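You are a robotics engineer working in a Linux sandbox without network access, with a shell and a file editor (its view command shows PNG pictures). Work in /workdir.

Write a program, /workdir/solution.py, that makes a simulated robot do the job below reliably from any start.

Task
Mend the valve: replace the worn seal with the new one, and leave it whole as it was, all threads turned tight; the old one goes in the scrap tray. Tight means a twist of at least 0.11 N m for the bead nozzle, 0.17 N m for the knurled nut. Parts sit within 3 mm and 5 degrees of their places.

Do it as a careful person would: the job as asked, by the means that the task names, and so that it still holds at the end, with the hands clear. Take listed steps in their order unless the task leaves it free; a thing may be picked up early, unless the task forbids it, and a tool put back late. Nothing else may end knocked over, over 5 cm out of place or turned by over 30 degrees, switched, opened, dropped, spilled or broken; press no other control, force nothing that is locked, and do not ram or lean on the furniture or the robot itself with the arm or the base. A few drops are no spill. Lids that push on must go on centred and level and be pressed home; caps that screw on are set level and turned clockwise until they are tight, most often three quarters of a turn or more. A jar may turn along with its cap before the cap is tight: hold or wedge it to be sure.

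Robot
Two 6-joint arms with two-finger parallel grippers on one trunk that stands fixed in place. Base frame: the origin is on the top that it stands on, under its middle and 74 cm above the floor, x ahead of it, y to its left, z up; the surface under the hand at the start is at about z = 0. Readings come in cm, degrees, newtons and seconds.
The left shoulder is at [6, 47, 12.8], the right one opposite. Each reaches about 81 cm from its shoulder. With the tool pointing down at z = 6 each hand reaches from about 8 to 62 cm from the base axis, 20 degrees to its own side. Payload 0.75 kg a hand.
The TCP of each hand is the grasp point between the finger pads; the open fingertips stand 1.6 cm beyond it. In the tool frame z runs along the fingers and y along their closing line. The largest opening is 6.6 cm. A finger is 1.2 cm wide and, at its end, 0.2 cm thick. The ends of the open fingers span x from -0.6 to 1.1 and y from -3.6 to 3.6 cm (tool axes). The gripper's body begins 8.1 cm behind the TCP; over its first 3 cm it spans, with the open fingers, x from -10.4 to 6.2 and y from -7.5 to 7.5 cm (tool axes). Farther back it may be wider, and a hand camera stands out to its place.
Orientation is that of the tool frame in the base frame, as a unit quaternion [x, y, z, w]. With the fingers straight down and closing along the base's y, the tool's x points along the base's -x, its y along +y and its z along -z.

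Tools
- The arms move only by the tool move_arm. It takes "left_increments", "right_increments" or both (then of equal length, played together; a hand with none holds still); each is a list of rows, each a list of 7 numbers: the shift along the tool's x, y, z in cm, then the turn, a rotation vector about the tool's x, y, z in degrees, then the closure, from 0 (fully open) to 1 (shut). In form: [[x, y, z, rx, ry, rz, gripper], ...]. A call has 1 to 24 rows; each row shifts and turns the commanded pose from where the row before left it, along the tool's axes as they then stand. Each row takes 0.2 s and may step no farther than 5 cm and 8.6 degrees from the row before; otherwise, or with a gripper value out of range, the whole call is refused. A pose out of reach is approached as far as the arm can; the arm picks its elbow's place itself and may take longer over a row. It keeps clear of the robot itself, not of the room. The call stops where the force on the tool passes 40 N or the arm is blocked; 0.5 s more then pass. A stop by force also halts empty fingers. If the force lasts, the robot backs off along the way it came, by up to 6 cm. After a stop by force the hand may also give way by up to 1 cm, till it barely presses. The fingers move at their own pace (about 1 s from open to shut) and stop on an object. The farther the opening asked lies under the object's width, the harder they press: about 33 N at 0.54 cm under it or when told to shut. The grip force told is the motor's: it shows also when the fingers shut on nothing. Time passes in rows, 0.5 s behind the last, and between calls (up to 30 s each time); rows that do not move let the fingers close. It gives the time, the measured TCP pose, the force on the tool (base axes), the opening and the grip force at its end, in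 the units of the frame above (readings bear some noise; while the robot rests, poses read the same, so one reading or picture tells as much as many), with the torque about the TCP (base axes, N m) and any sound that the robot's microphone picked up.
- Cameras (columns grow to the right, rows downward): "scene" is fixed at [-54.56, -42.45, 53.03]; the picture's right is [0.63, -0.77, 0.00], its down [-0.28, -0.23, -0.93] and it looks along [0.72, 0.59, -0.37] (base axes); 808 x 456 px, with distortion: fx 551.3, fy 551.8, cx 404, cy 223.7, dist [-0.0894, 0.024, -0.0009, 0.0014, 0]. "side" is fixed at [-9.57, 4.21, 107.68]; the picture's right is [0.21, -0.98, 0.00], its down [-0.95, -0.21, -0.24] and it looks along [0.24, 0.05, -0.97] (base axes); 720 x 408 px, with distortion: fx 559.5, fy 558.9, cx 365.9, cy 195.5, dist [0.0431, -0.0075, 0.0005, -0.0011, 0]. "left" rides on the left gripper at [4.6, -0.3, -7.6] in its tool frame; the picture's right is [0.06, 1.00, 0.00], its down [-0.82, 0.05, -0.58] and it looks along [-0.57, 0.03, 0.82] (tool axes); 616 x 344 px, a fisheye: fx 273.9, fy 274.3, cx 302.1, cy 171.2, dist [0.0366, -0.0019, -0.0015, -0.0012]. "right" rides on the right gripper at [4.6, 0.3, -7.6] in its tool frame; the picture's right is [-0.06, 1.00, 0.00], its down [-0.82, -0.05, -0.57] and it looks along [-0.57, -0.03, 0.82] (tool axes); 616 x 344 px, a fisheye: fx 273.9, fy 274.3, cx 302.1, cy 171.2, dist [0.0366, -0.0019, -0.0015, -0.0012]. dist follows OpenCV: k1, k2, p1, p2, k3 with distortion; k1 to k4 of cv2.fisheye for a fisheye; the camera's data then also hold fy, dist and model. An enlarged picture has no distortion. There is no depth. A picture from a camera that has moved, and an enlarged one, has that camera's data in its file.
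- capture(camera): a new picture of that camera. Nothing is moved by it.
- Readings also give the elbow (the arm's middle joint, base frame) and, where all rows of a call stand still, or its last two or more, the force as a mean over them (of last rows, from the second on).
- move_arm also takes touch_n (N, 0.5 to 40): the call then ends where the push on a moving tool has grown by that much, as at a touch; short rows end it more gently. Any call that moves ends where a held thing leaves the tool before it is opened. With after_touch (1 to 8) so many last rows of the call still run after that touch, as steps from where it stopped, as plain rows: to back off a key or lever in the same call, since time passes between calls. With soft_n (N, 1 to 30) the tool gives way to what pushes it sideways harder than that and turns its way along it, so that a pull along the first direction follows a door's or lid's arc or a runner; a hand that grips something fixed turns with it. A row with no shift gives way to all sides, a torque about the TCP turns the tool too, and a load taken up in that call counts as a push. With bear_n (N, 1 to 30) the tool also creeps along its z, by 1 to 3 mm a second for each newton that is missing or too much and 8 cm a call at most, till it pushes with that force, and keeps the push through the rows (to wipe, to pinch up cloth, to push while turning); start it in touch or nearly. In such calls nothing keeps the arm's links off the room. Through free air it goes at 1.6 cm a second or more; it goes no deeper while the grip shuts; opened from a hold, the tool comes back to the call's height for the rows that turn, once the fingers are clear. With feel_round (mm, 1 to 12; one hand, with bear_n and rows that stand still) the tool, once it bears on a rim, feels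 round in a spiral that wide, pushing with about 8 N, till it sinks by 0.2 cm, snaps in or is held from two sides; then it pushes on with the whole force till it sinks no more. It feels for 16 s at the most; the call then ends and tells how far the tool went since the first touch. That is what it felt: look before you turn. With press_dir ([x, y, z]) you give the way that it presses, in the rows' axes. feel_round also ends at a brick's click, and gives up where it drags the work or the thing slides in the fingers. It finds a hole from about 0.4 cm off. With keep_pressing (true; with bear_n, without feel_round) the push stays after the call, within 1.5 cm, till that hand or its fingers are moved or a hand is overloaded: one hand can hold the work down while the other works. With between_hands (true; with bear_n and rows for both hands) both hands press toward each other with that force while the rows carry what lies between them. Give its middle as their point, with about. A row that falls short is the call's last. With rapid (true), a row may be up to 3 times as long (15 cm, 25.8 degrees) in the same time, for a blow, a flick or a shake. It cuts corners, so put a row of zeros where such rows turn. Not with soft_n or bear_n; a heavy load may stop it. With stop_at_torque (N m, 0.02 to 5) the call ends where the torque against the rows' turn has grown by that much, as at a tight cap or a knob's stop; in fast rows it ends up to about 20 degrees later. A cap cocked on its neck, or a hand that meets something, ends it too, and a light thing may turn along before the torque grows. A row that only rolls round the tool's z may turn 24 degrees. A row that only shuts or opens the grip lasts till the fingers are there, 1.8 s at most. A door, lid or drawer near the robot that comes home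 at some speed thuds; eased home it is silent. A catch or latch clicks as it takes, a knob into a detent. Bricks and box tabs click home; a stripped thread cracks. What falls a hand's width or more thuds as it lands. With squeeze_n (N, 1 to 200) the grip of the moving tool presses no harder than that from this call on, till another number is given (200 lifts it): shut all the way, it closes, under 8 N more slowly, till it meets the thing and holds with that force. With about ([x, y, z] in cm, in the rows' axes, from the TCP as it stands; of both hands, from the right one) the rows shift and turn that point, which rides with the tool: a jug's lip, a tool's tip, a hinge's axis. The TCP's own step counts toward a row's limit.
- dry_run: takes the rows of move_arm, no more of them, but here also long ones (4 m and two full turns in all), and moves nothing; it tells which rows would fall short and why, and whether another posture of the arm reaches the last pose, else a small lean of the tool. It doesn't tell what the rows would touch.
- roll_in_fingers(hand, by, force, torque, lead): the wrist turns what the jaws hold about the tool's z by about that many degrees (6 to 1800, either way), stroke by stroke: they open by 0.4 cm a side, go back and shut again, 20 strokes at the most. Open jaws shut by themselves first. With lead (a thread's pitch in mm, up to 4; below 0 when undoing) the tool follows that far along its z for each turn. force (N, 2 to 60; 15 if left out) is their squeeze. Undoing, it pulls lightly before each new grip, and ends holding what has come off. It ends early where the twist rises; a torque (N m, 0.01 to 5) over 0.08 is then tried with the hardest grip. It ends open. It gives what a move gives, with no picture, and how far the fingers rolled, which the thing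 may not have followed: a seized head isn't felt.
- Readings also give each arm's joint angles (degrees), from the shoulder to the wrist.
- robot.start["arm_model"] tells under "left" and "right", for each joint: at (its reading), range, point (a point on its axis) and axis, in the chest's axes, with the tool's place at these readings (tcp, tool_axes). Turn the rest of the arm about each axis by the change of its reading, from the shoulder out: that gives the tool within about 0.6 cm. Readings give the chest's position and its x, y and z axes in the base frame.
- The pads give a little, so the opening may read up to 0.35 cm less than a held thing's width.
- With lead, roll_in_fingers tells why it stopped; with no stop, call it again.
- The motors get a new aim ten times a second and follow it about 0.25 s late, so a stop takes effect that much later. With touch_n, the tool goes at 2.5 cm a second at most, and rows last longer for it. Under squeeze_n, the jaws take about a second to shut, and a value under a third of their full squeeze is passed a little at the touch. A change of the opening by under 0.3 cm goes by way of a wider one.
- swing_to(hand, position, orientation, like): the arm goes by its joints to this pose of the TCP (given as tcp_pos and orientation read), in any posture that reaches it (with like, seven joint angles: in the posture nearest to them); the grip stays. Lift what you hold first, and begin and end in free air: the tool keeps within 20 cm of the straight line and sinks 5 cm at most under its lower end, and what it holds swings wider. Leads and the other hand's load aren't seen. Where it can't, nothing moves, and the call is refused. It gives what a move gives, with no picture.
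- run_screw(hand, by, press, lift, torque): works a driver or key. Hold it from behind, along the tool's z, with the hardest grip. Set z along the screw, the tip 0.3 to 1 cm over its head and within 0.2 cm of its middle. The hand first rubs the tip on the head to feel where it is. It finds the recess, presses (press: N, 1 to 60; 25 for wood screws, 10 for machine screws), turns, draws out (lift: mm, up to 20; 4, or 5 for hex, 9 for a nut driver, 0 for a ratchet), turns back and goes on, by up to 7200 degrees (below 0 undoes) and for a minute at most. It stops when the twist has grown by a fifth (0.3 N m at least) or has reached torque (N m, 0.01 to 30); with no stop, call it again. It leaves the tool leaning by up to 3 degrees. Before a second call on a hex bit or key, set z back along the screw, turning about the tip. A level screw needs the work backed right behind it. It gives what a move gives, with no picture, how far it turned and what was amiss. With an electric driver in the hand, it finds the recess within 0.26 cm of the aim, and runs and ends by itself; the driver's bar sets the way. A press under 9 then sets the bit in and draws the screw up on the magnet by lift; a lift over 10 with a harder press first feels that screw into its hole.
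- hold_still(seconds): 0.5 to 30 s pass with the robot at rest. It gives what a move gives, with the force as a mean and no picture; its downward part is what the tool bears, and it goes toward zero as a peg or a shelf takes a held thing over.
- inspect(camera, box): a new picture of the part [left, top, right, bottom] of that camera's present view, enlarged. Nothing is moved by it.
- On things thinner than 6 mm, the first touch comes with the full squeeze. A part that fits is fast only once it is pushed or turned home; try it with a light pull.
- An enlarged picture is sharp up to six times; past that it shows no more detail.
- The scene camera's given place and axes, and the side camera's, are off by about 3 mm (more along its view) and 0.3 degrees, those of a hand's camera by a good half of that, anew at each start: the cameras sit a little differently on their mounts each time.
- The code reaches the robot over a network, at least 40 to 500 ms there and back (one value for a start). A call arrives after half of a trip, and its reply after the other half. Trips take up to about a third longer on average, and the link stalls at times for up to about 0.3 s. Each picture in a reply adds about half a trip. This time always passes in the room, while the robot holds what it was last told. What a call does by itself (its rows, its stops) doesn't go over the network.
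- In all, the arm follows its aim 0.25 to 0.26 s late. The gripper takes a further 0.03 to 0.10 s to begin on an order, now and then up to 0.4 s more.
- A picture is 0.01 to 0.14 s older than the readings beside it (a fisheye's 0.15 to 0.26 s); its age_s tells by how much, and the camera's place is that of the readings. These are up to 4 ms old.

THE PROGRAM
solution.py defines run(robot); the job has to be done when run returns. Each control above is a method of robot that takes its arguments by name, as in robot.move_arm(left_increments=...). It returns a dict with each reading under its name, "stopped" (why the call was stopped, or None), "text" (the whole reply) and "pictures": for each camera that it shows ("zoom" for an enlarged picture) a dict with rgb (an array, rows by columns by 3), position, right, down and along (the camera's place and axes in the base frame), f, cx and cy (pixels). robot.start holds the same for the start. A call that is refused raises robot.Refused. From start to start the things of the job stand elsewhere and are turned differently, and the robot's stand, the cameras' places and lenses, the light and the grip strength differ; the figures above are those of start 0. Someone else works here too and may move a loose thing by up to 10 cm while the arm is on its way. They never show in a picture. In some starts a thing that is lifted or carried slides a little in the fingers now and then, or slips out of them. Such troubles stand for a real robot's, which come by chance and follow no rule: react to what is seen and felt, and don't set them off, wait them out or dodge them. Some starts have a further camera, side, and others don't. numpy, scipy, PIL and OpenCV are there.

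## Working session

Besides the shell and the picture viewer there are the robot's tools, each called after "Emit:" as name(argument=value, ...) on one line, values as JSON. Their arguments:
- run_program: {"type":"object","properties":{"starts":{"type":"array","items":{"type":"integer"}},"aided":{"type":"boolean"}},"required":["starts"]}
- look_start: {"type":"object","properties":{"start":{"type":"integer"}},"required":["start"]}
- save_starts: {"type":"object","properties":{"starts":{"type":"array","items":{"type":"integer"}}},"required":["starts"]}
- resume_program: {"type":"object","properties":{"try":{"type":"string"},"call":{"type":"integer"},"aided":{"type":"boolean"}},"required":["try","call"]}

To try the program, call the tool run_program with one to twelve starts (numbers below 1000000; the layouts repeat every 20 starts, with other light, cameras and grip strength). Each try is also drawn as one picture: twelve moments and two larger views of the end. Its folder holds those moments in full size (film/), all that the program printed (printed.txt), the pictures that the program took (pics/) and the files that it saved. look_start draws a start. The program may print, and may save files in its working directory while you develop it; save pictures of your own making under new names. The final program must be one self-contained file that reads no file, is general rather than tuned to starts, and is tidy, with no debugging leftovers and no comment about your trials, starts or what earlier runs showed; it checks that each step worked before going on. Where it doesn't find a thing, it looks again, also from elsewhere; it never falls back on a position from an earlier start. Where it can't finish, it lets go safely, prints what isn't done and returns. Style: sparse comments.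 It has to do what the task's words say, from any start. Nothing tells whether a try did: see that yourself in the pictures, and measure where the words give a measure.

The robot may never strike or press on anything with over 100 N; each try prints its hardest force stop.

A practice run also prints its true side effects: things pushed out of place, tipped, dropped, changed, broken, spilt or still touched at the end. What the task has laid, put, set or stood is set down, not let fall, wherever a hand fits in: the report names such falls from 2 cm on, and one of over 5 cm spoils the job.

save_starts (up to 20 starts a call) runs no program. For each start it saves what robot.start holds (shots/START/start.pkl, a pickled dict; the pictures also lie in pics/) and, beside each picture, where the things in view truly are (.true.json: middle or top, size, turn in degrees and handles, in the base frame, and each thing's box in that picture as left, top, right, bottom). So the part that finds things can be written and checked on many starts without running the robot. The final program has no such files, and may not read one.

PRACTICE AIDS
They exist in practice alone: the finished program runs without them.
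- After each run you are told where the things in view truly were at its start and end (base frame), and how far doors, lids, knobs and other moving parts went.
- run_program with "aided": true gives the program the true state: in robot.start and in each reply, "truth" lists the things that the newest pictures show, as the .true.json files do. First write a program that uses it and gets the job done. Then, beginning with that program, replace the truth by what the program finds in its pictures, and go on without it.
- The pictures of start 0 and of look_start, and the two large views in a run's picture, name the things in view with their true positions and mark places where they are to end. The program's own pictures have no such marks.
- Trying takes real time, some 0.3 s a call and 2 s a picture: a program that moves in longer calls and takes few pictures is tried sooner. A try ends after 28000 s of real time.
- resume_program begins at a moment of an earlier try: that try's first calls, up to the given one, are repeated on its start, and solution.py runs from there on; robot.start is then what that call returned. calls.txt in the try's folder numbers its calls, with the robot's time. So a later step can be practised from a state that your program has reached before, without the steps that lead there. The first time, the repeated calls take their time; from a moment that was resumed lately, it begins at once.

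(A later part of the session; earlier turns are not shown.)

View /workdir/v/all_scene0.png

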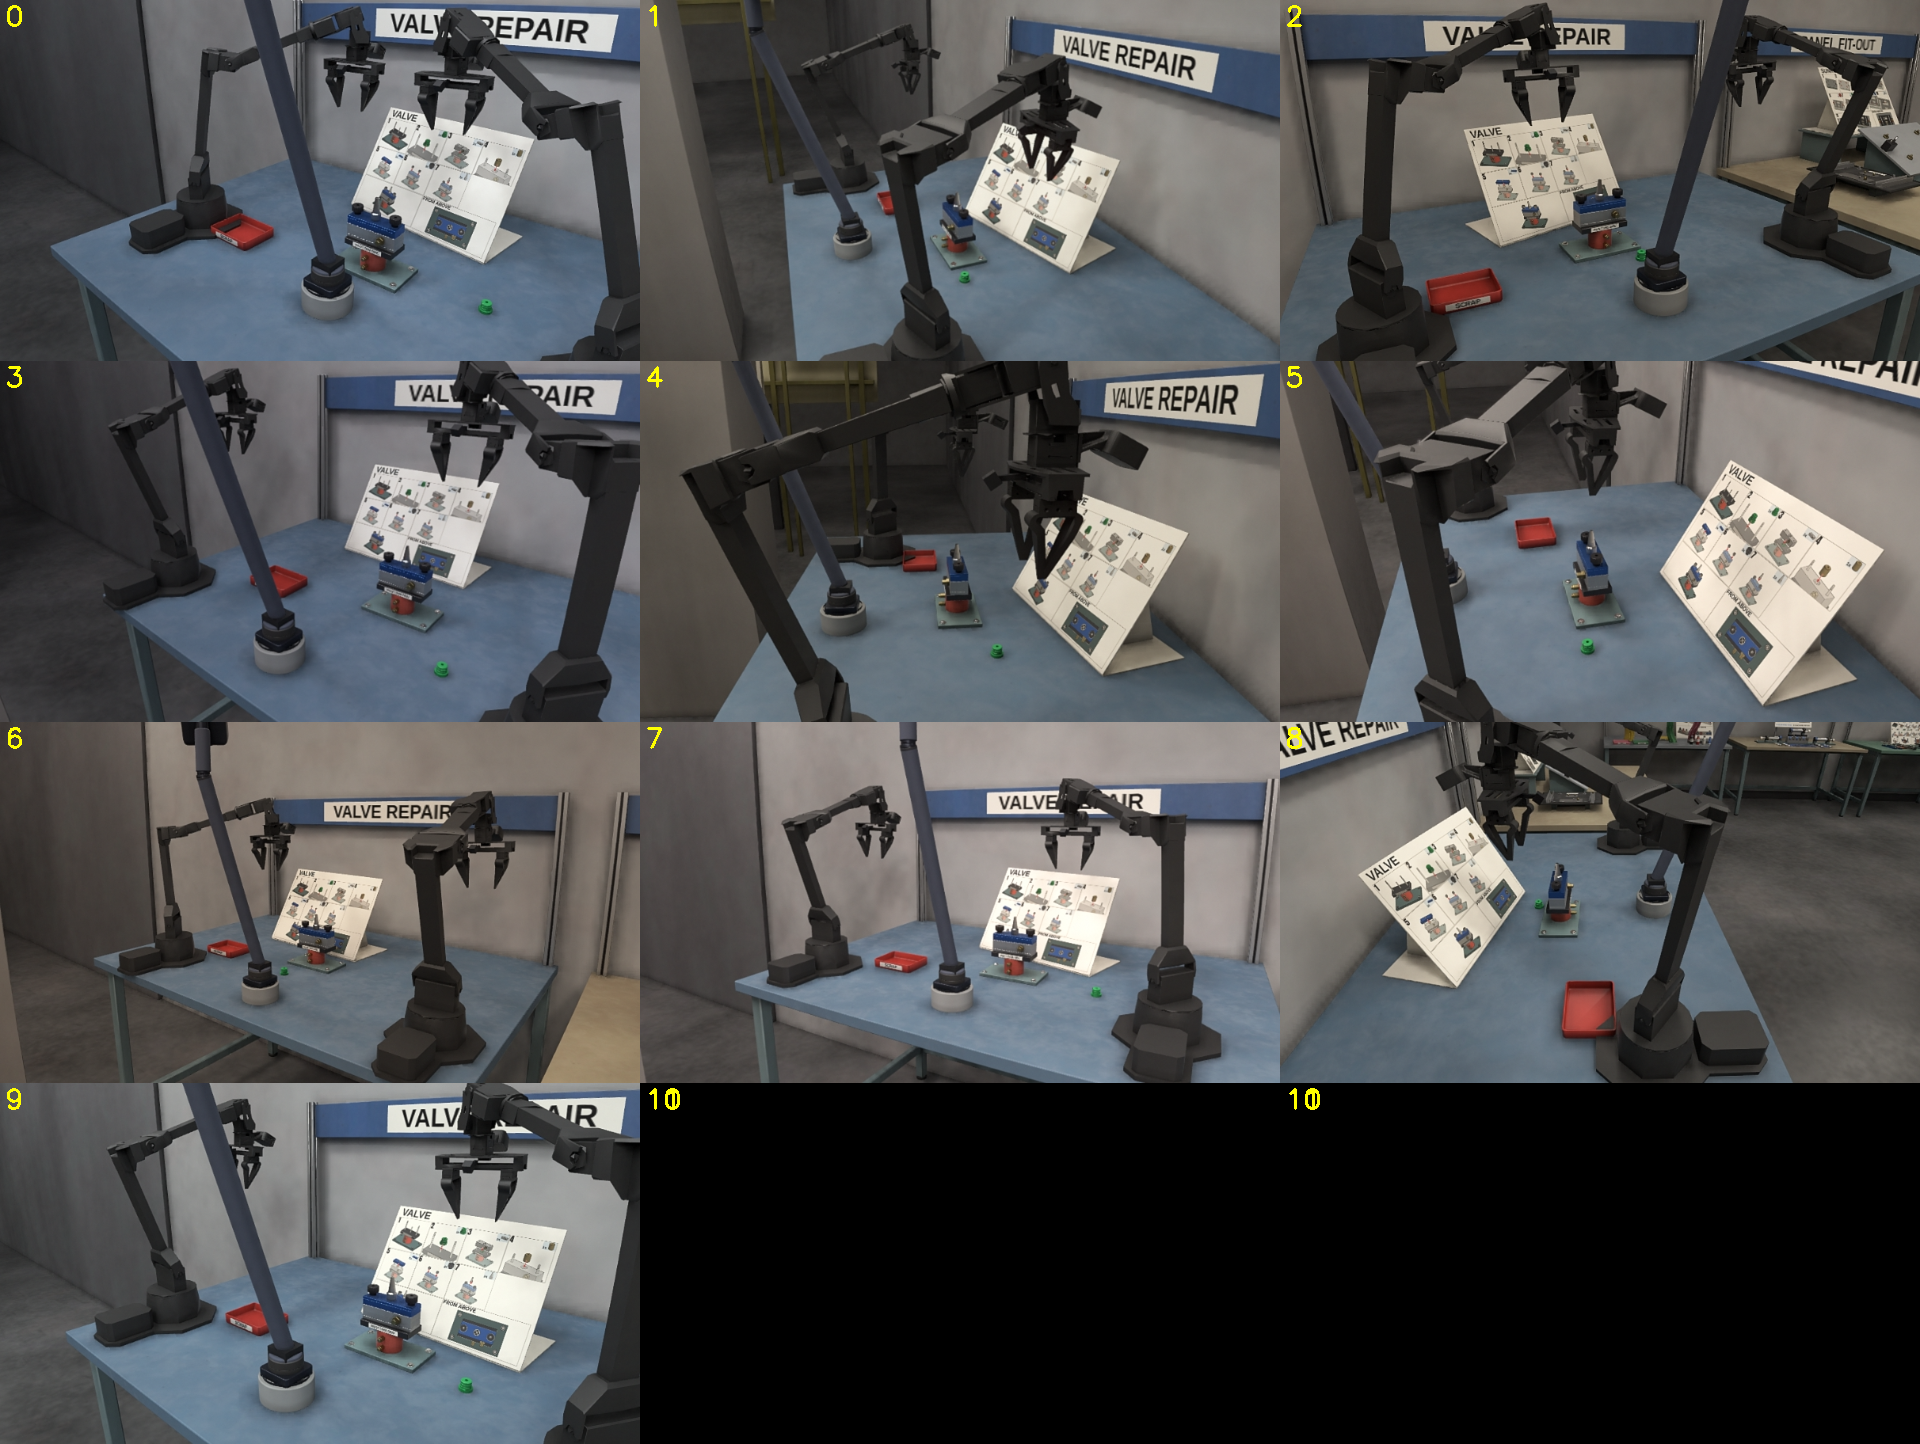

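View /workdir/v/all_scene1.png

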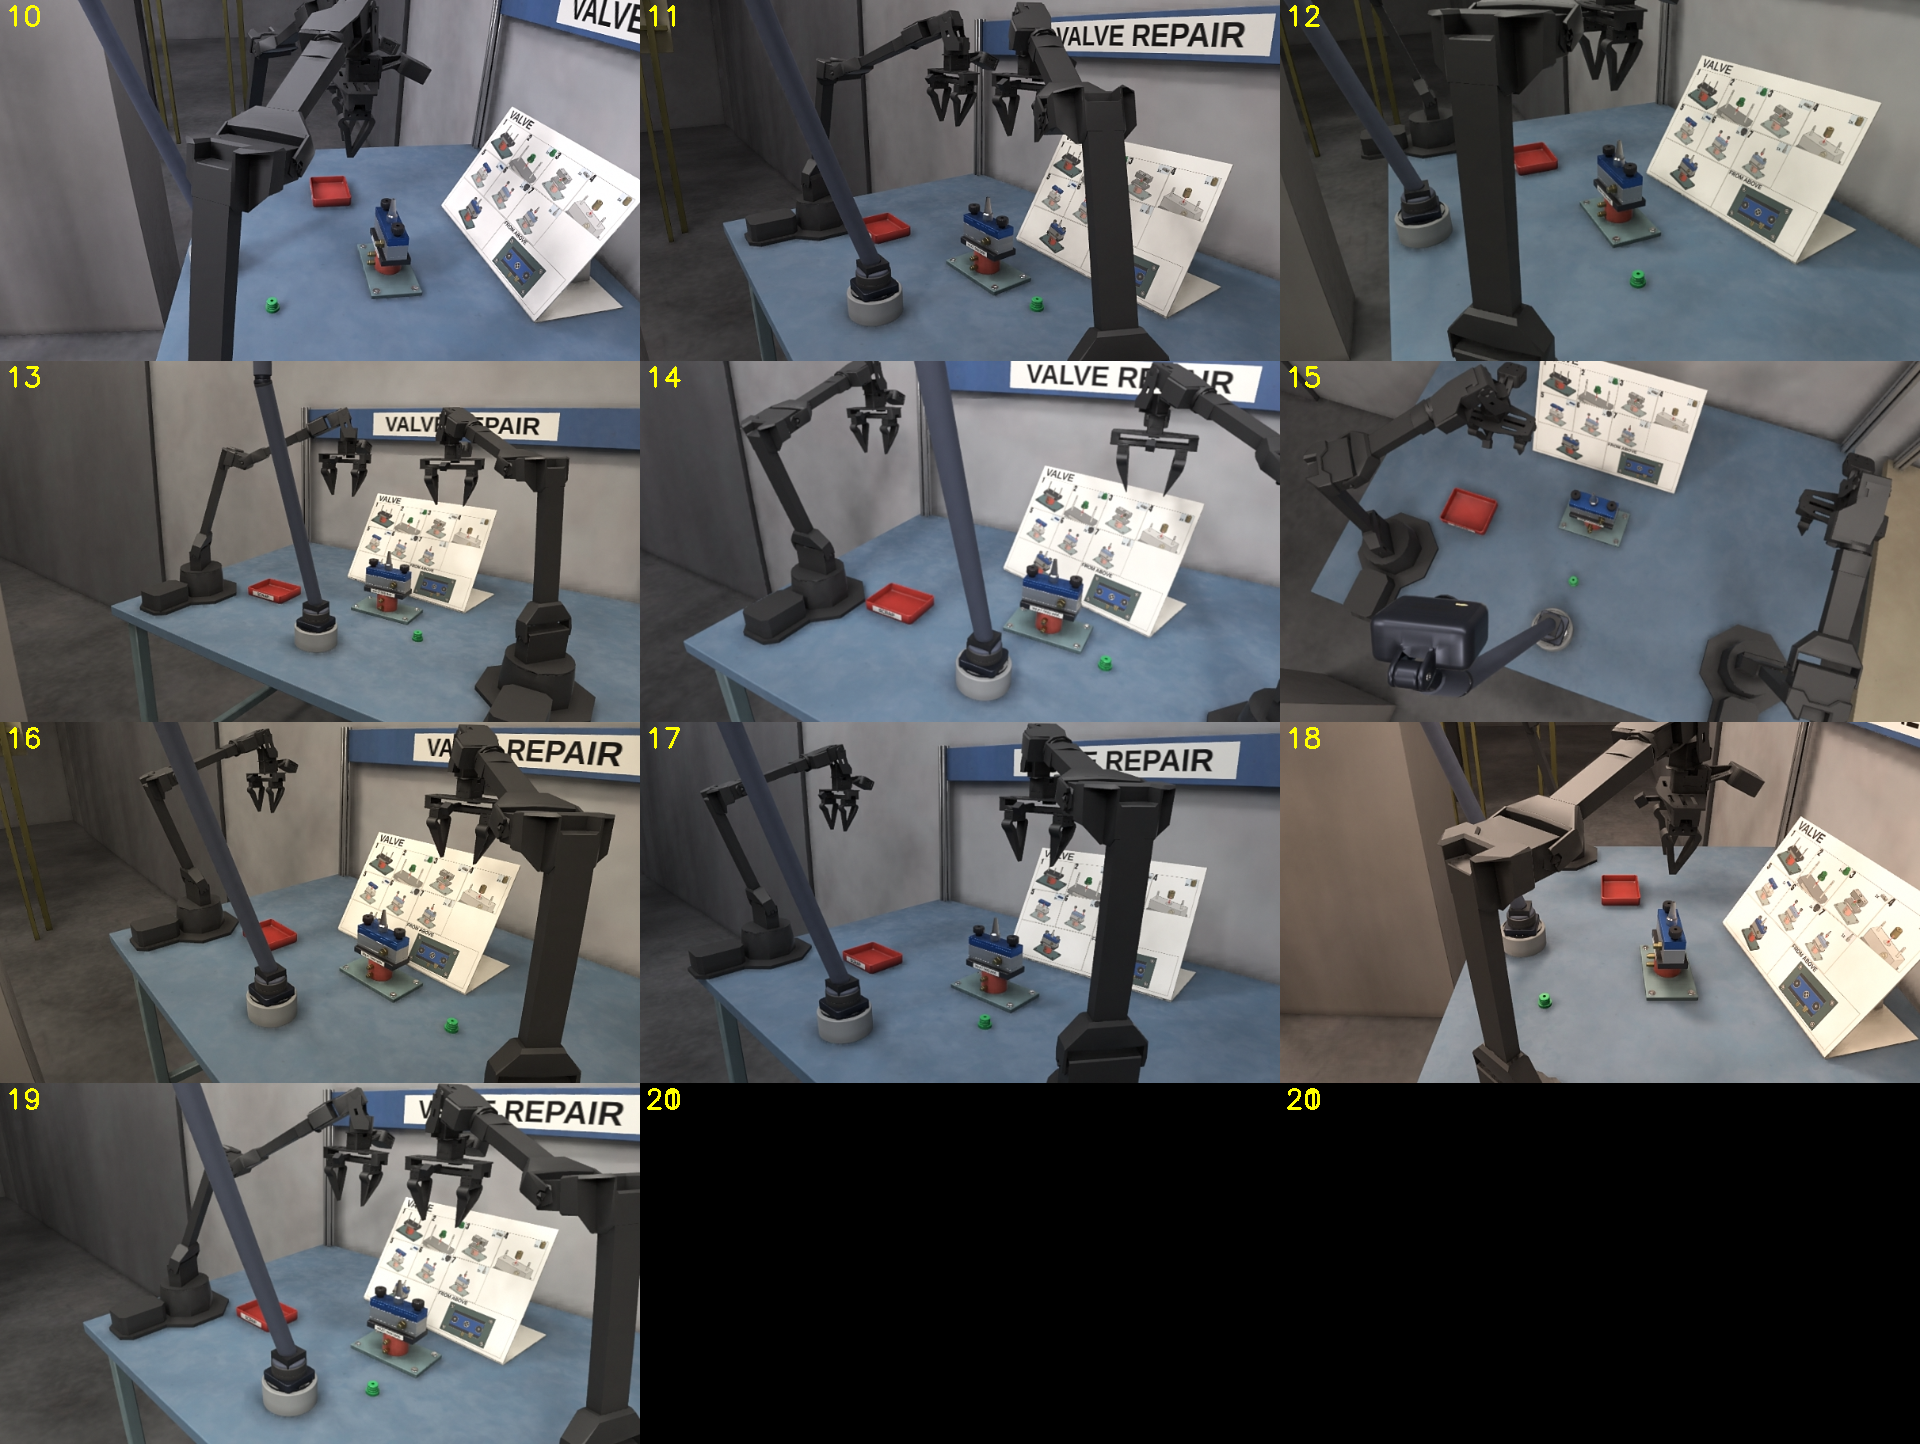

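View /workdir/v/all_side0.png

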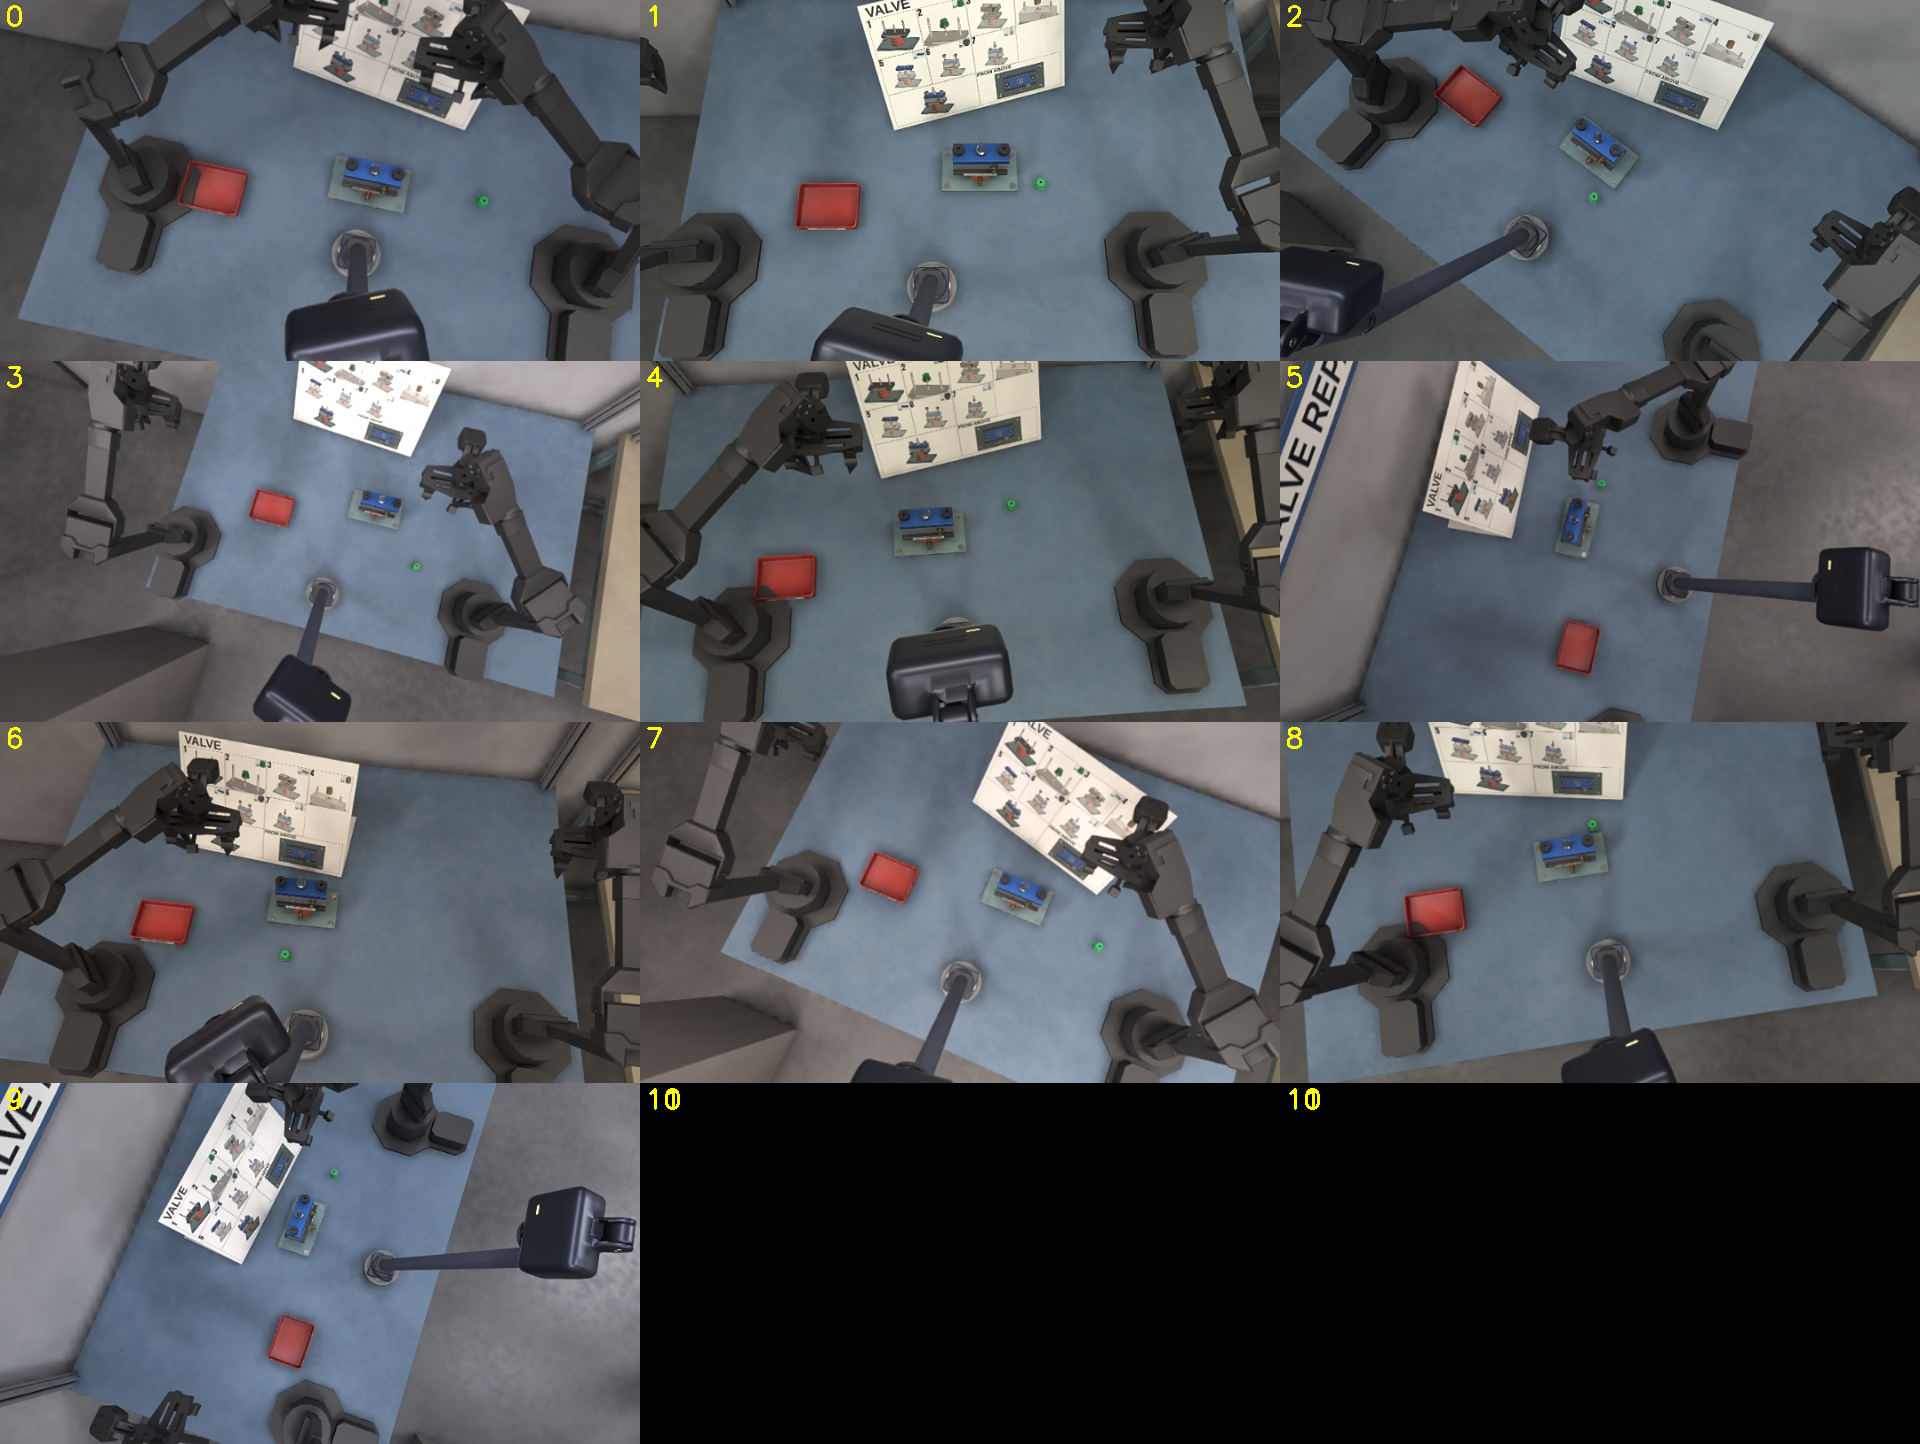

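```bash
cd /workdir; cat > solution.py <<'E'
import numpy as np
def run(robot):
    print(robot.start.get('truth'))
    print([m for m in dir(robot) if not m.startswith('_')])
    for b in [[460,60,810,330],[480,70,640,200],[600,80,780,220],[460,140,620,260],[520,160,700,300],[380,160,500,330]]:
        b[2]=min(b[2],808)
        r=robot.inspect(camera='scene',box=b)
        p=r['pictures']['zoom']
        print(r['text'],{k:(v if k!='rgb' else v.shape) for k,v in p.items()})
E
```

```text
(no output)
```

Emit:
run_program(starts=[12], aided=true)

```text
start 12: the program ran to its end; ended at 1 s after 6 calls; force stops 0; side effects: none; picture: runs/002_start12/film.png
truly, at the start (base frame, cm): seal middle [30.8, -28.7, 1.0], turned -166.0 degrees; valve housing middle [35.2, -10.0, 8.6], turned -90.0 degrees; nozzle plate middle [36.0, -10.0, 11.6], turned -90.0 degrees; bead nozzle middle [36.0, -10.0, 14.5], turned -90.0 degrees; knurled nut middle [36.0, -5.4, 13.0], turned -90.0 degrees; knurled nut middle [36.0, -14.6, 13.0], turned -90.0 degrees; scrap tray top [27.5, 23.0, 0.4], turned -90.0 degrees; scrap tray middle [27.5, 23.0, 1.3], turned -90.0 degrees; leaflet middle [63.7, -13.3, 13.3], turned -81.0 degrees
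truly, at the end (base frame, cm): seal middle [30.8, -28.7, 1.0], turned -166.0 degrees; valve housing middle [35.2, -10.0, 8.6], turned -90.0 degrees; nozzle plate middle [36.0, -10.0, 11.6], turned -90.0 degrees; bead nozzle middle [36.0, -10.0, 14.5], turned -90.0 degrees; knurled nut middle [36.0, -5.4, 13.0], turned -90.0 degrees; knurled nut middle [36.0, -14.6, 13.0], turned -90.0 degrees; scrap tray top [27.5, 23.0, 0.4], turned -90.0 degrees; scrap tray middle [27.5, 23.0, 1.3], turned -90.0 degrees; leaflet middle [63.7, -13.3, 13.3], turned -81.0 degrees
90.0, 'tilt': 0, 'foot_top_z': [12.0, 17.0]}, {'name': 'knurled nut', 'centre': [36.0, -5.4, 13.0], 'size': [2.5, 2.5, 2.0], 'yaw': -90.0, 'tilt': 0, 'foot_top_z': [12.0, 14.0]}, {'name': 'knurled nut', 'centre': [36.0, -14.6, 13.0], 'size': [2.5, 2.5, 2.0], 'yaw': -90.0, 'tilt': 0, 'foot_top_z': [12.0, 14.0]}, {'name': 'scrap tray', 'top': [27.5, 23.0, 0.4], 'size': [12.2, 9.2], 'yaw': -90.0}, {'name': 'scrap tray', 'centre': [27.5, 23.0, 1.3], 'size': [13.0, 10.0, 2.5], 'yaw': -90.0, 'tilt': 0, 'foot_top_z': [0.0, 2.5]}, {'name': 'leaflet', 'centre': [63.7, -13.3, 13.3], 'size': [42.0, 19.3, 26.5], 'yaw': -81.0, 'tilt': 0, 'foot_top_z': [0.0, 26.5]}]
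['Refused', 'start']
1.62 times; it has an f, cx and cy of its own {'position': array([  2.41, -79.67,  48.6 ]), 'right': array([ 0.9201, -0.3916,  0.    ]), 'down': array([-0.1757, -0.4129, -0.8937]), 'along': array([ 0.35  ,  0.8223, -0.4488]), 'f': 928.6, 'cx': 100.1, 'cy': 275.7, 'age_s': 0.081, 'rgb': (455, 808, 3)}
3.43 times; it has an f, cx and cy of its own {'position': array([  2.41, -79.67,  48.6 ]), 'right': array([ 0.9201, -0.3916,  0.    ]), 'down': array([-0.1757, -0.4129, -0.8937]), 'along': array([ 0.35  ,  0.8223, -0.4488]), 'f': 1972.9, 'cx': -139.1, 'cy': 536.6, 'age_s': 0.112, 'rgb': (455, 808, 3)}
3.13 times; it has an f, cx and cy of its own {'position': array([  2.41, -79.67,  48.6 ]), 'right': array([ 0.9201, -0.3916,  0.    ]), 'down': array([-0.1757, -0.4129, -0.8937]), 'along': array([ 0.35  ,  0.8223, -0.4488]), 'f': 1799.6, 'cx': -516.9, 'cy': 466.3, 'age_s': 0.1, 'rgb': (455, 808, 3)}
3.75 times; it has an f, cx and cy of its own {'position': array([  2.41, -79.67,  48.6 ]), 'right': array([ 0.9201, -0.3916,  0.    ]), 'down': array([-0.1757, -0.4129, -0.8937]), 'along': array([ 0.35  ,  0.8223, -0.4488]), 'f': 2155.1, 'cx': -110.9, 'cy': 317.3, 'age_s': 0.088, 'rgb': (455, 808, 3)}
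3.18 times; it has an f, cx and cy of its own {'position': array([  2.41, -79.67,  48.6 ]), 'right': array([ 0.9201, -0.3916,  0.    ]), 'down': array([-0.1757, -0.4129, -0.8937]), 'along': array([ 0.35  ,  0.8223, -0.4488]), 'f': 1829.1, 'cx': -262.9, 'cy': 206.6, 'age_s': 0.112, 'rgb': (455, 808, 3)}
2.67 times; it has an f, cx and cy of its own {'position': array([  2.41, -79.67,  48.6 ]), 'right': array([ 0.9201, -0.3916,  0.    ]), 'down': array([-0.1757, -0.4129, -0.8937]), 'along': array([ 0.35  ,  0.8223, -0.4488]), 'f': 1533.8, 'cx': 307.3, 'cy': 170.2, 'age_s': 0.09, 'rgb': (455, 808, 3)}
```

```bash
cd /workdir; ls -R runs/002_start12; cat runs/002_start12/calls.txt; python3 -c "
import cv2,numpy as np,glob
fs=sorted(glob.glob('runs/002_start12/pics/*zoom*.png'))
ims=[cv2.imread(f) for f in fs]
cv2.imwrite('v/a.png',np.vstack([np.hstack(ims[r*2:r*2+2]) for r in range(3)]))
"
```

```text
runs/002_start12:
calls.txt
film
film.png
pics
printed.txt
solution.py

runs/002_start12/film:
00_0s.png
01_0s.png
02_0s.png
03_0s.png
04_0s.png
05_0s.png
06_1s.png
07_1s.png
08_1s.png
09_1s.png
10_1s.png
11_1s.png

runs/002_start12/pics:
000_left.json
000_left.png
000_right.json
000_right.png
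000_scene.json
000_scene.png
000_side.json
000_side.png
001_zoom.json
001_zoom.png
002_zoom.json
002_zoom.png
003_zoom.json
003_zoom.png
004_zoom.json
004_zoom.png
005_zoom.json
005_zoom.png
006_zoom.json
006_zoom.png
1 0.1 s inspect
2 0.4 s inspect
3 0.6 s inspect
4 0.8 s inspect
5 1.0 s inspect
6 1.2 s inspect
```

View /workdir/v/a.png

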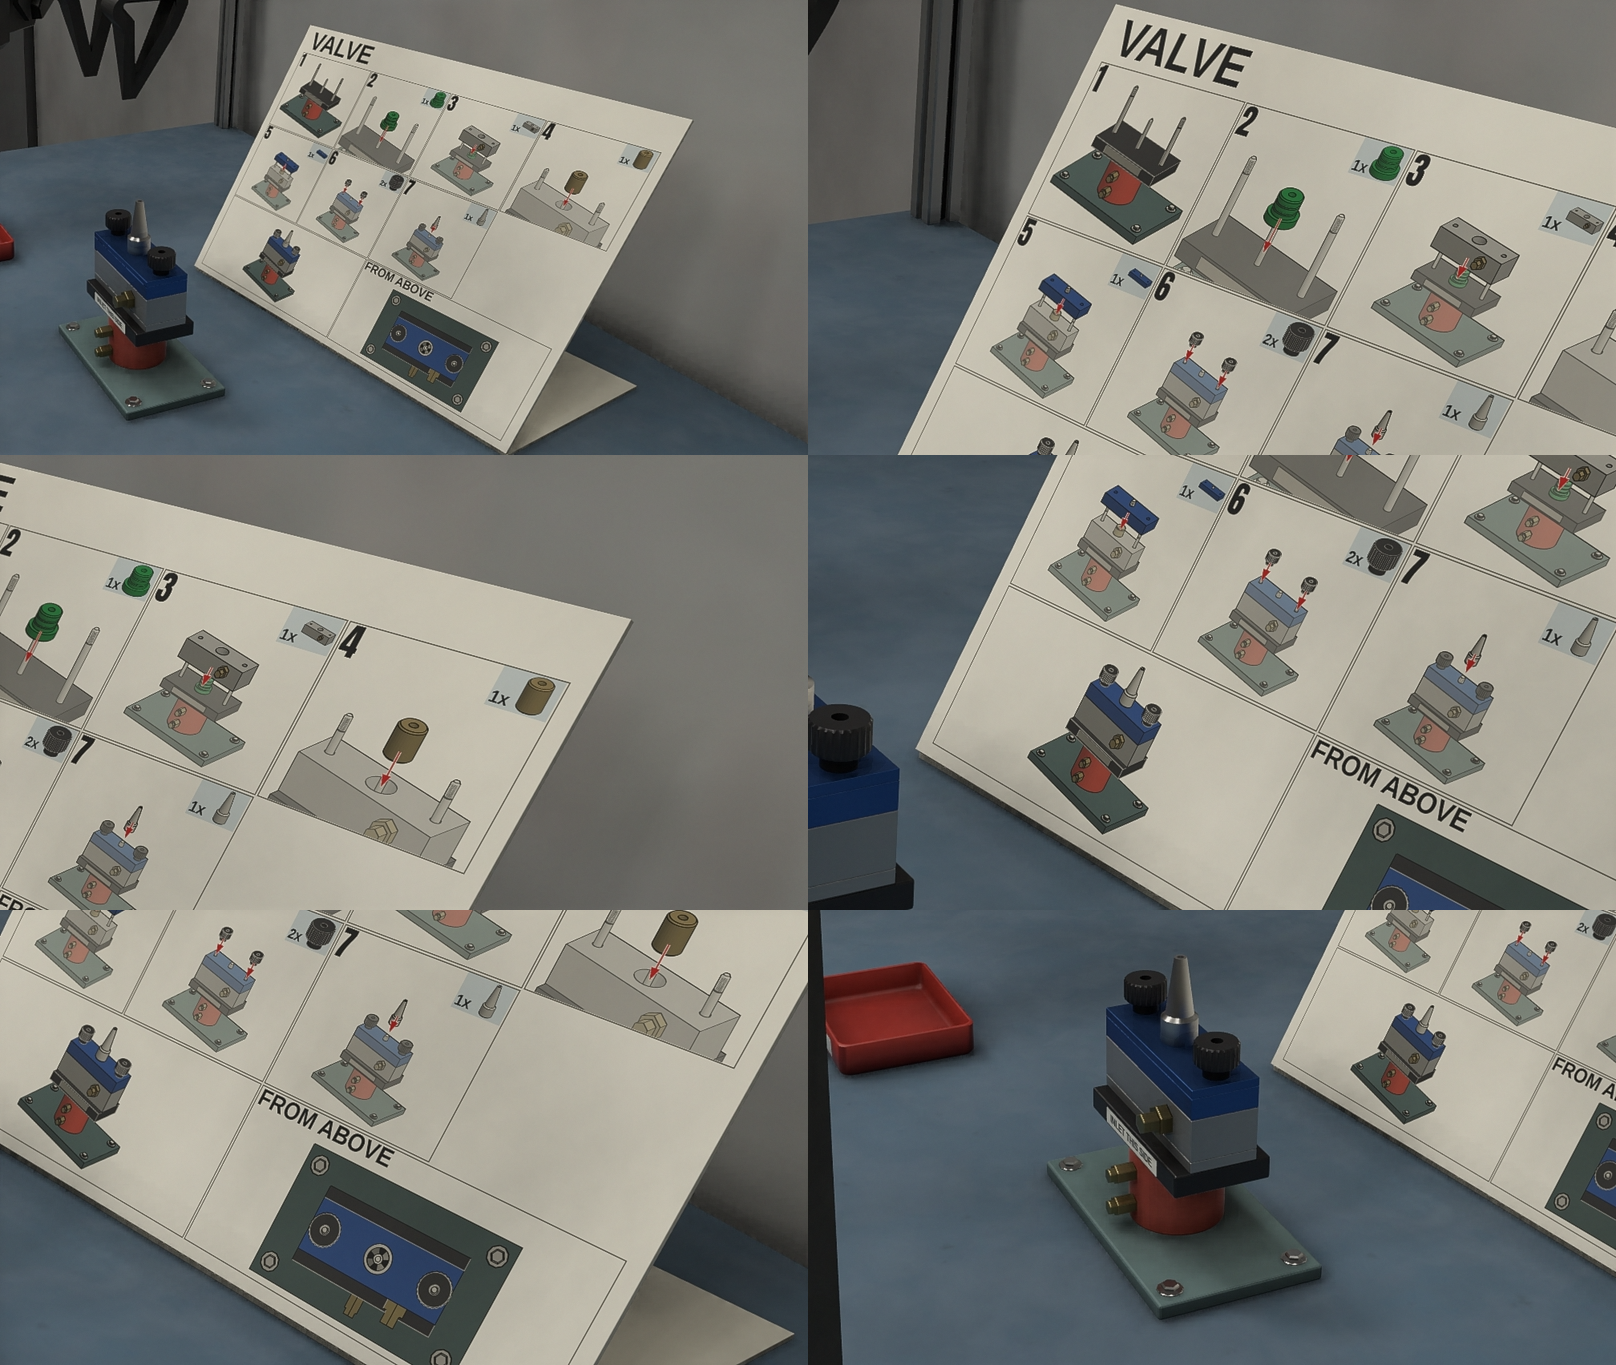

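```bash
cd /workdir; cat > solution.py <<'E'
import numpy as np, time, pickle
from scipy.spatial.transform import Rotation as Rot
def down(yaw):
    return Rot.from_euler('z',yaw,degrees=True).as_matrix()@np.diag([-1.,1,-1])
def rows_to(p0,R0,p1,R1,g,step=2.5,ang=7):
    rv=Rot.from_matrix(R0.T@R1).as_rotvec(degrees=True)
    n=max(1,int(np.ceil(max(np.linalg.norm(p1-p0)/step,np.linalg.norm(rv)/ang))))
    rows=[];R=R0
    for i in range(n):
        rows.append(list(R.T@(p1-p0)/n)+list(rv/n)+[g]);R=R@Rot.from_rotvec(rv/n,degrees=True).as_matrix()
    return [[float(x) for x in r] for r in rows]
def pose(r,h): return np.array(r[h+'_tcp_pos']),Rot.from_quat(r[h+'_orientation']).as_matrix()
def run(robot):
    r=robot.start
    p,R=pose(r,'right')
    def go(p1,R1,g=0):
        nonlocal p,R,r
        p1=np.array(p1,float)
        t=time.time()
        r=robot.move_arm(right_increments=rows_to(p,R,p1,R1,g))
        p,R=p1,R1
        pm,Rm=pose(r,'right')
        print('cmd',p1,'err',(pm-p1).round(2),Rot.from_matrix(Rm@R1.T).as_rotvec(degrees=True).round(2),r['right_force'],r['right_wrist_torque'],r['clock'],list(r['pictures']),round(time.time()-t,2))
    go([26,-5,28],down(0))
    print(r['text']); print(r.keys())
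    for i in range(4): go([26,-5,28],down(0))
    robot.capture(camera='right')
    for i in range(5): go([26+0.1*(i+1),-5,28],down(0))
    for i in range(5): go([26.5-0.1*(i+1),-5,28],down(0))
    go([26,-5,22],down(0))
    c=robot.capture(camera='right');print(c['text'])
    c=robot.inspect(camera='right',box=[150,0,450,200]);print(c['text'],{k:v for k,v in c['pictures']['zoom'].items() if k!='rgb'})
    go([26,-5,22],down(90))
    c=robot.capture(camera='right')
    go([26,-5,22],down(-60))
    c=robot.capture(camera='right')
    go([26,-5,22],down(0))
    go([20,-5,22],down(0))
    c=robot.capture(camera='right')
    print(robot.dry_run(right_increments=[[0,40,0,0,0,0,0]])['text'])
E
```

```text
(no output)
```

Emit:
run_program(starts=[9], aided=true)

```text
start 9: the program ran to its end; ended at 34 s after 27 calls; force stops 0; side effects: none; picture: runs/003_start9/film.png
truly, at the start (base frame, cm): seal middle [22.3, -23.8, 1.0], turned 19.0 degrees; valve housing middle [25.2, -5.0, 8.6], turned -90.0 degrees; nozzle plate middle [26.0, -5.0, 11.6], turned -90.0 degrees; bead nozzle middle [26.0, -5.0, 14.5], turned -90.0 degrees; knurled nut middle [26.0, -0.4, 13.0], turned -90.0 degrees; knurled nut middle [26.0, -9.6, 13.0], turned -90.0 degrees; scrap tray top [17.5, 28.0, 0.4], turned -90.0 degrees; leaflet middle [46.2, -10.1, 13.3], turned -97.0 degrees; scrap tray middle [17.5, 28.0, 1.3], turned -90.0 degrees
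truly, at the end (base frame, cm): seal middle [22.3, -23.8, 1.0], turned 19.0 degrees; valve housing middle [25.2, -5.0, 8.6], turned -90.0 degrees; nozzle plate middle [26.0, -5.0, 11.6], turned -90.0 degrees; bead nozzle middle [26.0, -5.0, 14.5], turned -90.0 degrees; knurled nut middle [26.0, -0.4, 13.0], turned -90.0 degrees; knurled nut middle [26.0, -9.6, 13.0], turned -90.0 degrees; scrap tray top [17.5, 28.0, 0.4], turned -90.0 degrees; leaflet middle [46.2, -10.1, 13.3], turned -97.0 degrees; scrap tray middle [17.5, 28.0, 1.3], turned -90.0 degrees
1, -0.01, 0.01] 3.2 [] 0.71
cmd [26. -5. 28.] err [-0.03 -0.07 -0.03] [-0.23  0.    0.23] [-2.3, -5.2, -3.2] [0.12, -0.03, 0.01] 4.2 [] 0.71
cmd [26. -5. 28.] err [-0.03 -0.07 -0.03] [-0.23 -0.11  0.23] [-2.1, -5.0, -3.2] [0.11, 0.01, 0.03] 5.2 [] 0.73
cmd [26. -5. 28.] err [-0.03 -0.06 -0.03] [-0.23 -0.11  0.23] [-2.7, -5.2, -3.6] [0.12, -0.04, 0.01] 6.2 [] 1.31
cmd [26.1 -5.  28. ] err [-0.13 -0.02  0.05] [-0.46  0.    0.23] [-2.7, -5.7, -4.9] [0.13, -0.01, 0.0] 7.8 [] 0.97
cmd [26.2 -5.  28. ] err [-0.21  0.01  0.01] [-0.46  0.    0.23] [-2.7, -5.3, -3.9] [0.13, -0.01, 0.04] 8.7 [] 0.81
cmd [26.3 -5.  28. ] err [-0.16  0.07  0.09] [-0.46 -0.11  0.11] [-2.9, -5.7, -4.8] [0.13, -0.02, 0.0] 9.7 [] 0.87
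cmd [26.4 -5.  28. ] err [-0.21  0.04  0.08] [-0.46 -0.11  0.11] [-2.7, -5.0, -2.3] [0.07, 0.01, -0.01] 10.7 [] 0.87
cmd [26.5 -5.  28. ] err [-0.13 -0.02  0.03] [-0.34 -0.11  0.  ] [-3.0, -4.5, -4.6] [-0.04, -0.01, -0.01] 11.7 [] 1.48
cmd [26.4 -5.  28. ] err [-0.02 -0.01  0.04] [-0.34 -0.11  0.  ] [-1.1, -1.2, 1.3] [-0.09, 0.02, 0.0] 13.0 [] 0.97
cmd [26.3 -5.  28. ] err [0.08 0.   0.02] [-0.34 -0.11  0.  ] [0.2, 0.5, 0.9] [-0.11, 0.02, -0.03] 13.9 [] 0.62
cmd [26.2 -5.  28. ] err [ 0.19  0.02 -0.01] [-0.34 -0.11  0.  ] [1.3, 2.8, 2.6] [-0.1, 0.02, 0.0] 14.9 [] 0.73
cmd [26.1 -5.  28. ] err [ 0.22  0.05 -0.05] [-0.46  0.    0.  ] [1.0, 2.3, 1.9] [-0.14, 0.06, 0.02] 15.9 [] 0.64
cmd [26. -5. 28.] err [ 0.18  0.08 -0.31] [-0.69  0.11  0.11] [2.5, 4.4, 3.3] [-0.19, 0.05, 0.01] 16.9 [] 1.49
cmd [26. -5. 22.] err [ 0.14  0.15 -0.89] [-1.38  0.34  0.23] [3.2, 7.4, 1.0] [-0.08, 0.05, 0.01] 18.3 [] 1.25
taken
1.62 times; it has an f, cx and cy of its own {'position': array([21.63, -4.39, 28.8 ]), 'right': array([ 0.0556,  0.9982, -0.0239]), 'down': array([ 0.8211, -0.032 ,  0.57  ]), 'along': array([ 0.5682, -0.0513, -0.8213]), 'f': 442.9, 'cx': 313.2, 'cy': 458.2, 'age_s': 0.214}
cmd [26. -5. 22.] err [ 0.1   0.12 -0.85] [-1.22  0.41 -0.32] [-0.3, 0.7, -1.2] [0.09, 0.0, 0.04] 22.9 [] 2.86
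cmd [26. -5. 22.] err [ 0.15  0.18 -0.84] [-0.87  0.1  -0.  ] [3.6, 7.0, 1.8] [-0.1, 0.02, -0.02] 28.5 [] 4.53
cmd [26. -5. 22.] err [ 0.07  0.19 -0.64] [-0.8   0.23 -0.23] [1.6, 2.7, -0.1] [0.01, -0.04, 0.01] 31.6 [] 2.47
cmd [20. -5. 22.] err [ 0.14  0.31 -0.88] [-1.26  0.23  0.11] [2.4, 5.5, 1.4] [-0.1, 0.07, -0.03] 33.0 [] 1.29
right hand would fall short: row 1 (row 1: the arm is stretched; short by 31.0 cm and 0.0 degrees; no clear posture reaches the last pose from here)
```

```bash
cd /workdir; d=$(ls -d runs/* | tail -1); cat $d/printed.txt; ls $d/pics
```

```text
cmd [26. -5. 28.] err [-0.05 -0.11 -0.04] [-0.23  0.    0.34] [-2.6, -5.6, -3.6] [0.14, -0.02, 0.02] 2.2 [] 1.41
clock: 2.2
left_tcp_pos: [30.05, 46.98, 32.52]
left_orientation: [-0.001, 1.0, 0.001, -0.005]
left_force: [0.0, -0.7, -0.2]
left_wrist_torque: [0.02, 0.02, 0.02]
left_gripper_width: 6.63
left_grip_force: 0.1
left_joint angles: [0.1, -19.1, 0.0, 90.9, -0.1, 108.9, 0.1]
left_elbow: [1.81, 46.84, 43.11]
right_tcp_pos: [25.95, -5.11, 27.96]
right_orientation: [-0.003, 1.0, -0.002, 0.0]
right_force: [-2.6, -5.6, -3.6]
right_wrist_torque: [0.14, -0.02, 0.02]
right_gripper_width: 6.59
right_grip_force: 0.1
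right_joint angles: [64.6, 26.0, 0.0, 42.8, -0.1, 111.4, 64.2]
right_elbow: [13.96, -30.18, 37.07]
right joints allow a turn about the tool's z of: [110.0, -240.0]
chest position: [-0.02, -0.0, 12.8]
chest axes: [[1.0, 0.0, 0.0], [0.0, 1.0, 0.0], [0.0, 0.0, 1.0]]
dict_keys(['stopped', 'text', 'clock', 'left_tcp_pos', 'left_orientation', 'left_force', 'left_wrist_torque', 'left_gripper_width', 'left_grip_force', 'left_joint angles', 'left_elbow', 'right_tcp_pos', 'right_orientation', 'right_force', 'right_wrist_torque', 'right_gripper_width', 'right_grip_force', 'right_joint angles', 'right_elbow', "right joints allow a turn about the tool's z of", 'chest position', 'chest axes', 'truth', 'pictures'])
cmd [26. -5. 28.] err [-0.04 -0.08 -0.04] [-0.23  0.    0.23] [-2.3, -5.9, -3.2] [0.11, -0.01, 0.01] 3.2 [] 0.71
cmd [26. -5. 28.] err [-0.03 -0.07 -0.03] [-0.23  0.    0.23] [-2.3, -5.2, -3.2] [0.12, -0.03, 0.01] 4.2 [] 0.71
cmd [26. -5. 28.] err [-0.03 -0.07 -0.03] [-0.23 -0.11  0.23] [-2.1, -5.0, -3.2] [0.11, 0.01, 0.03] 5.2 [] 0.73
cmd [26. -5. 28.] err [-0.03 -0.06 -0.03] [-0.23 -0.11  0.23] [-2.7, -5.2, -3.6] [0.12, -0.04, 0.01] 6.2 [] 1.31
cmd [26.1 -5.  28. ] err [-0.13 -0.02  0.05] [-0.46  0.    0.23] [-2.7, -5.7, -4.9] [0.13, -0.01, 0.0] 7.8 [] 0.97
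cmd [26.2 -5.  28. ] err [-0.21  0.01  0.01] [-0.46  0.    0.23] [-2.7, -5.3, -3.9] [0.13, -0.01, 0.04] 8.7 [] 0.81
cmd [26.3 -5.  28. ] err [-0.16  0.07  0.09] [-0.46 -0.11  0.11] [-2.9, -5.7, -4.8] [0.13, -0.02, 0.0] 9.7 [] 0.87
cmd [26.4 -5.  28. ] err [-0.21  0.04  0.08] [-0.46 -0.11  0.11] [-2.7, -5.0, -2.3] [0.07, 0.01, -0.01] 10.7 [] 0.87
cmd [26.5 -5.  28. ] err [-0.13 -0.02  0.03] [-0.34 -0.11  0.  ] [-3.0, -4.5, -4.6] [-0.04, -0.01, -0.01] 11.7 [] 1.48
cmd [26.4 -5.  28. ] err [-0.02 -0.01  0.04] [-0.34 -0.11  0.  ] [-1.1, -1.2, 1.3] [-0.09, 0.02, 0.0] 13.0 [] 0.97
cmd [26.3 -5.  28. ] err [0.08 0.   0.02] [-0.34 -0.11  0.  ] [0.2, 0.5, 0.9] [-0.11, 0.02, -0.03] 13.9 [] 0.62
cmd [26.2 -5.  28. ] err [ 0.19  0.02 -0.01] [-0.34 -0.11  0.  ] [1.3, 2.8, 2.6] [-0.1, 0.02, 0.0] 14.9 [] 0.73
cmd [26.1 -5.  28. ] err [ 0.22  0.05 -0.05] [-0.46  0.    0.  ] [1.0, 2.3, 1.9] [-0.14, 0.06, 0.02] 15.9 [] 0.64
cmd [26. -5. 28.] err [ 0.18  0.08 -0.31] [-0.69  0.11  0.11] [2.5, 4.4, 3.3] [-0.19, 0.05, 0.01] 16.9 [] 1.49
cmd [26. -5. 22.] err [ 0.14  0.15 -0.89] [-1.38  0.34  0.23] [3.2, 7.4, 1.0] [-0.08, 0.05, 0.01] 18.3 [] 1.25
taken
1.62 times; it has an f, cx and cy of its own {'position': array([21.63, -4.39, 28.8 ]), 'right': array([ 0.0556,  0.9982, -0.0239]), 'down': array([ 0.8211, -0.032 ,  0.57  ]), 'along': array([ 0.5682, -0.0513, -0.8213]), 'f': 442.9, 'cx': 313.2, 'cy': 458.2, 'age_s': 0.214}
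cmd [26. -5. 22.] err [ 0.1   0.12 -0.85] [-1.22  0.41 -0.32] [-0.3, 0.7, -1.2] [0.09, 0.0, 0.04] 22.9 [] 2.86
cmd [26. -5. 22.] err [ 0.15  0.18 -0.84] [-0.87  0.1  -0.  ] [3.6, 7.0, 1.8] [-0.1, 0.02, -0.02] 28.5 [] 4.53
cmd [26. -5. 22.] err [ 0.07  0.19 -0.64] [-0.8   0.23 -0.23] [1.6, 2.7, -0.1] [0.01, -0.04, 0.01] 31.6 [] 2.47
cmd [20. -5. 22.] err [ 0.14  0.31 -0.88] [-1.26  0.23  0.11] [2.4, 5.5, 1.4] [-0.1, 0.07, -0.03] 33.0 [] 1.29
right hand would fall short: row 1 (row 1: the arm is stretched; short by 31.0 cm and 0.0 degrees; no clear posture reaches the last pose from here)
000_left.json
000_left.png
000_right.json
000_right.png
000_scene.json
000_scene.png
000_side.json
000_side.png
007_right.json
007_right.png
021_right.json
021_right.png
022_zoom.json
022_zoom.png
025_right.json
025_right.png
028_right.json
028_right.png
031_right.json
031_right.png
```

```bash
cd /workdir; cat > mont.py <<'E'
import cv2,numpy as np,sys,os
def mont(fs,out,cols=3,w=616,label=True):
    ims=[]
    for f in fs:
        im=cv2.imread(f) if isinstance(f,str) else f.copy()
        h=int(round(im.shape[0]*w/im.shape[1]))
        im=cv2.resize(im,(w,h),interpolation=cv2.INTER_AREA if im.shape[1]>w else cv2.INTER_CUBIC)
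        if label and isinstance(f,str): cv2.putText(im,os.path.basename(f)[:-4],(3,14),0,0.5,(0,255,255),1)
        ims.append(im)
    H=max(i.shape[0] for i in ims)
    ims=[np.pad(i,((0,H-i.shape[0]),(0,0),(0,0))) for i in ims]
    while len(ims)%cols: ims.append(np.zeros_like(ims[0]))
    cv2.imwrite(out,np.vstack([np.hstack(ims[r:r+cols]) for r in range(0,len(ims),cols)]))
if __name__=='__main__':
    mont(sys.argv[3:],'v/a.png',int(sys.argv[1]),int(sys.argv[2]))
E
d=runs/003_start9/pics; python3 mont.py 3 616 $d/0[0-9][1-9]_right.png $d/022_zoom.png
```

```text
(no output)
```

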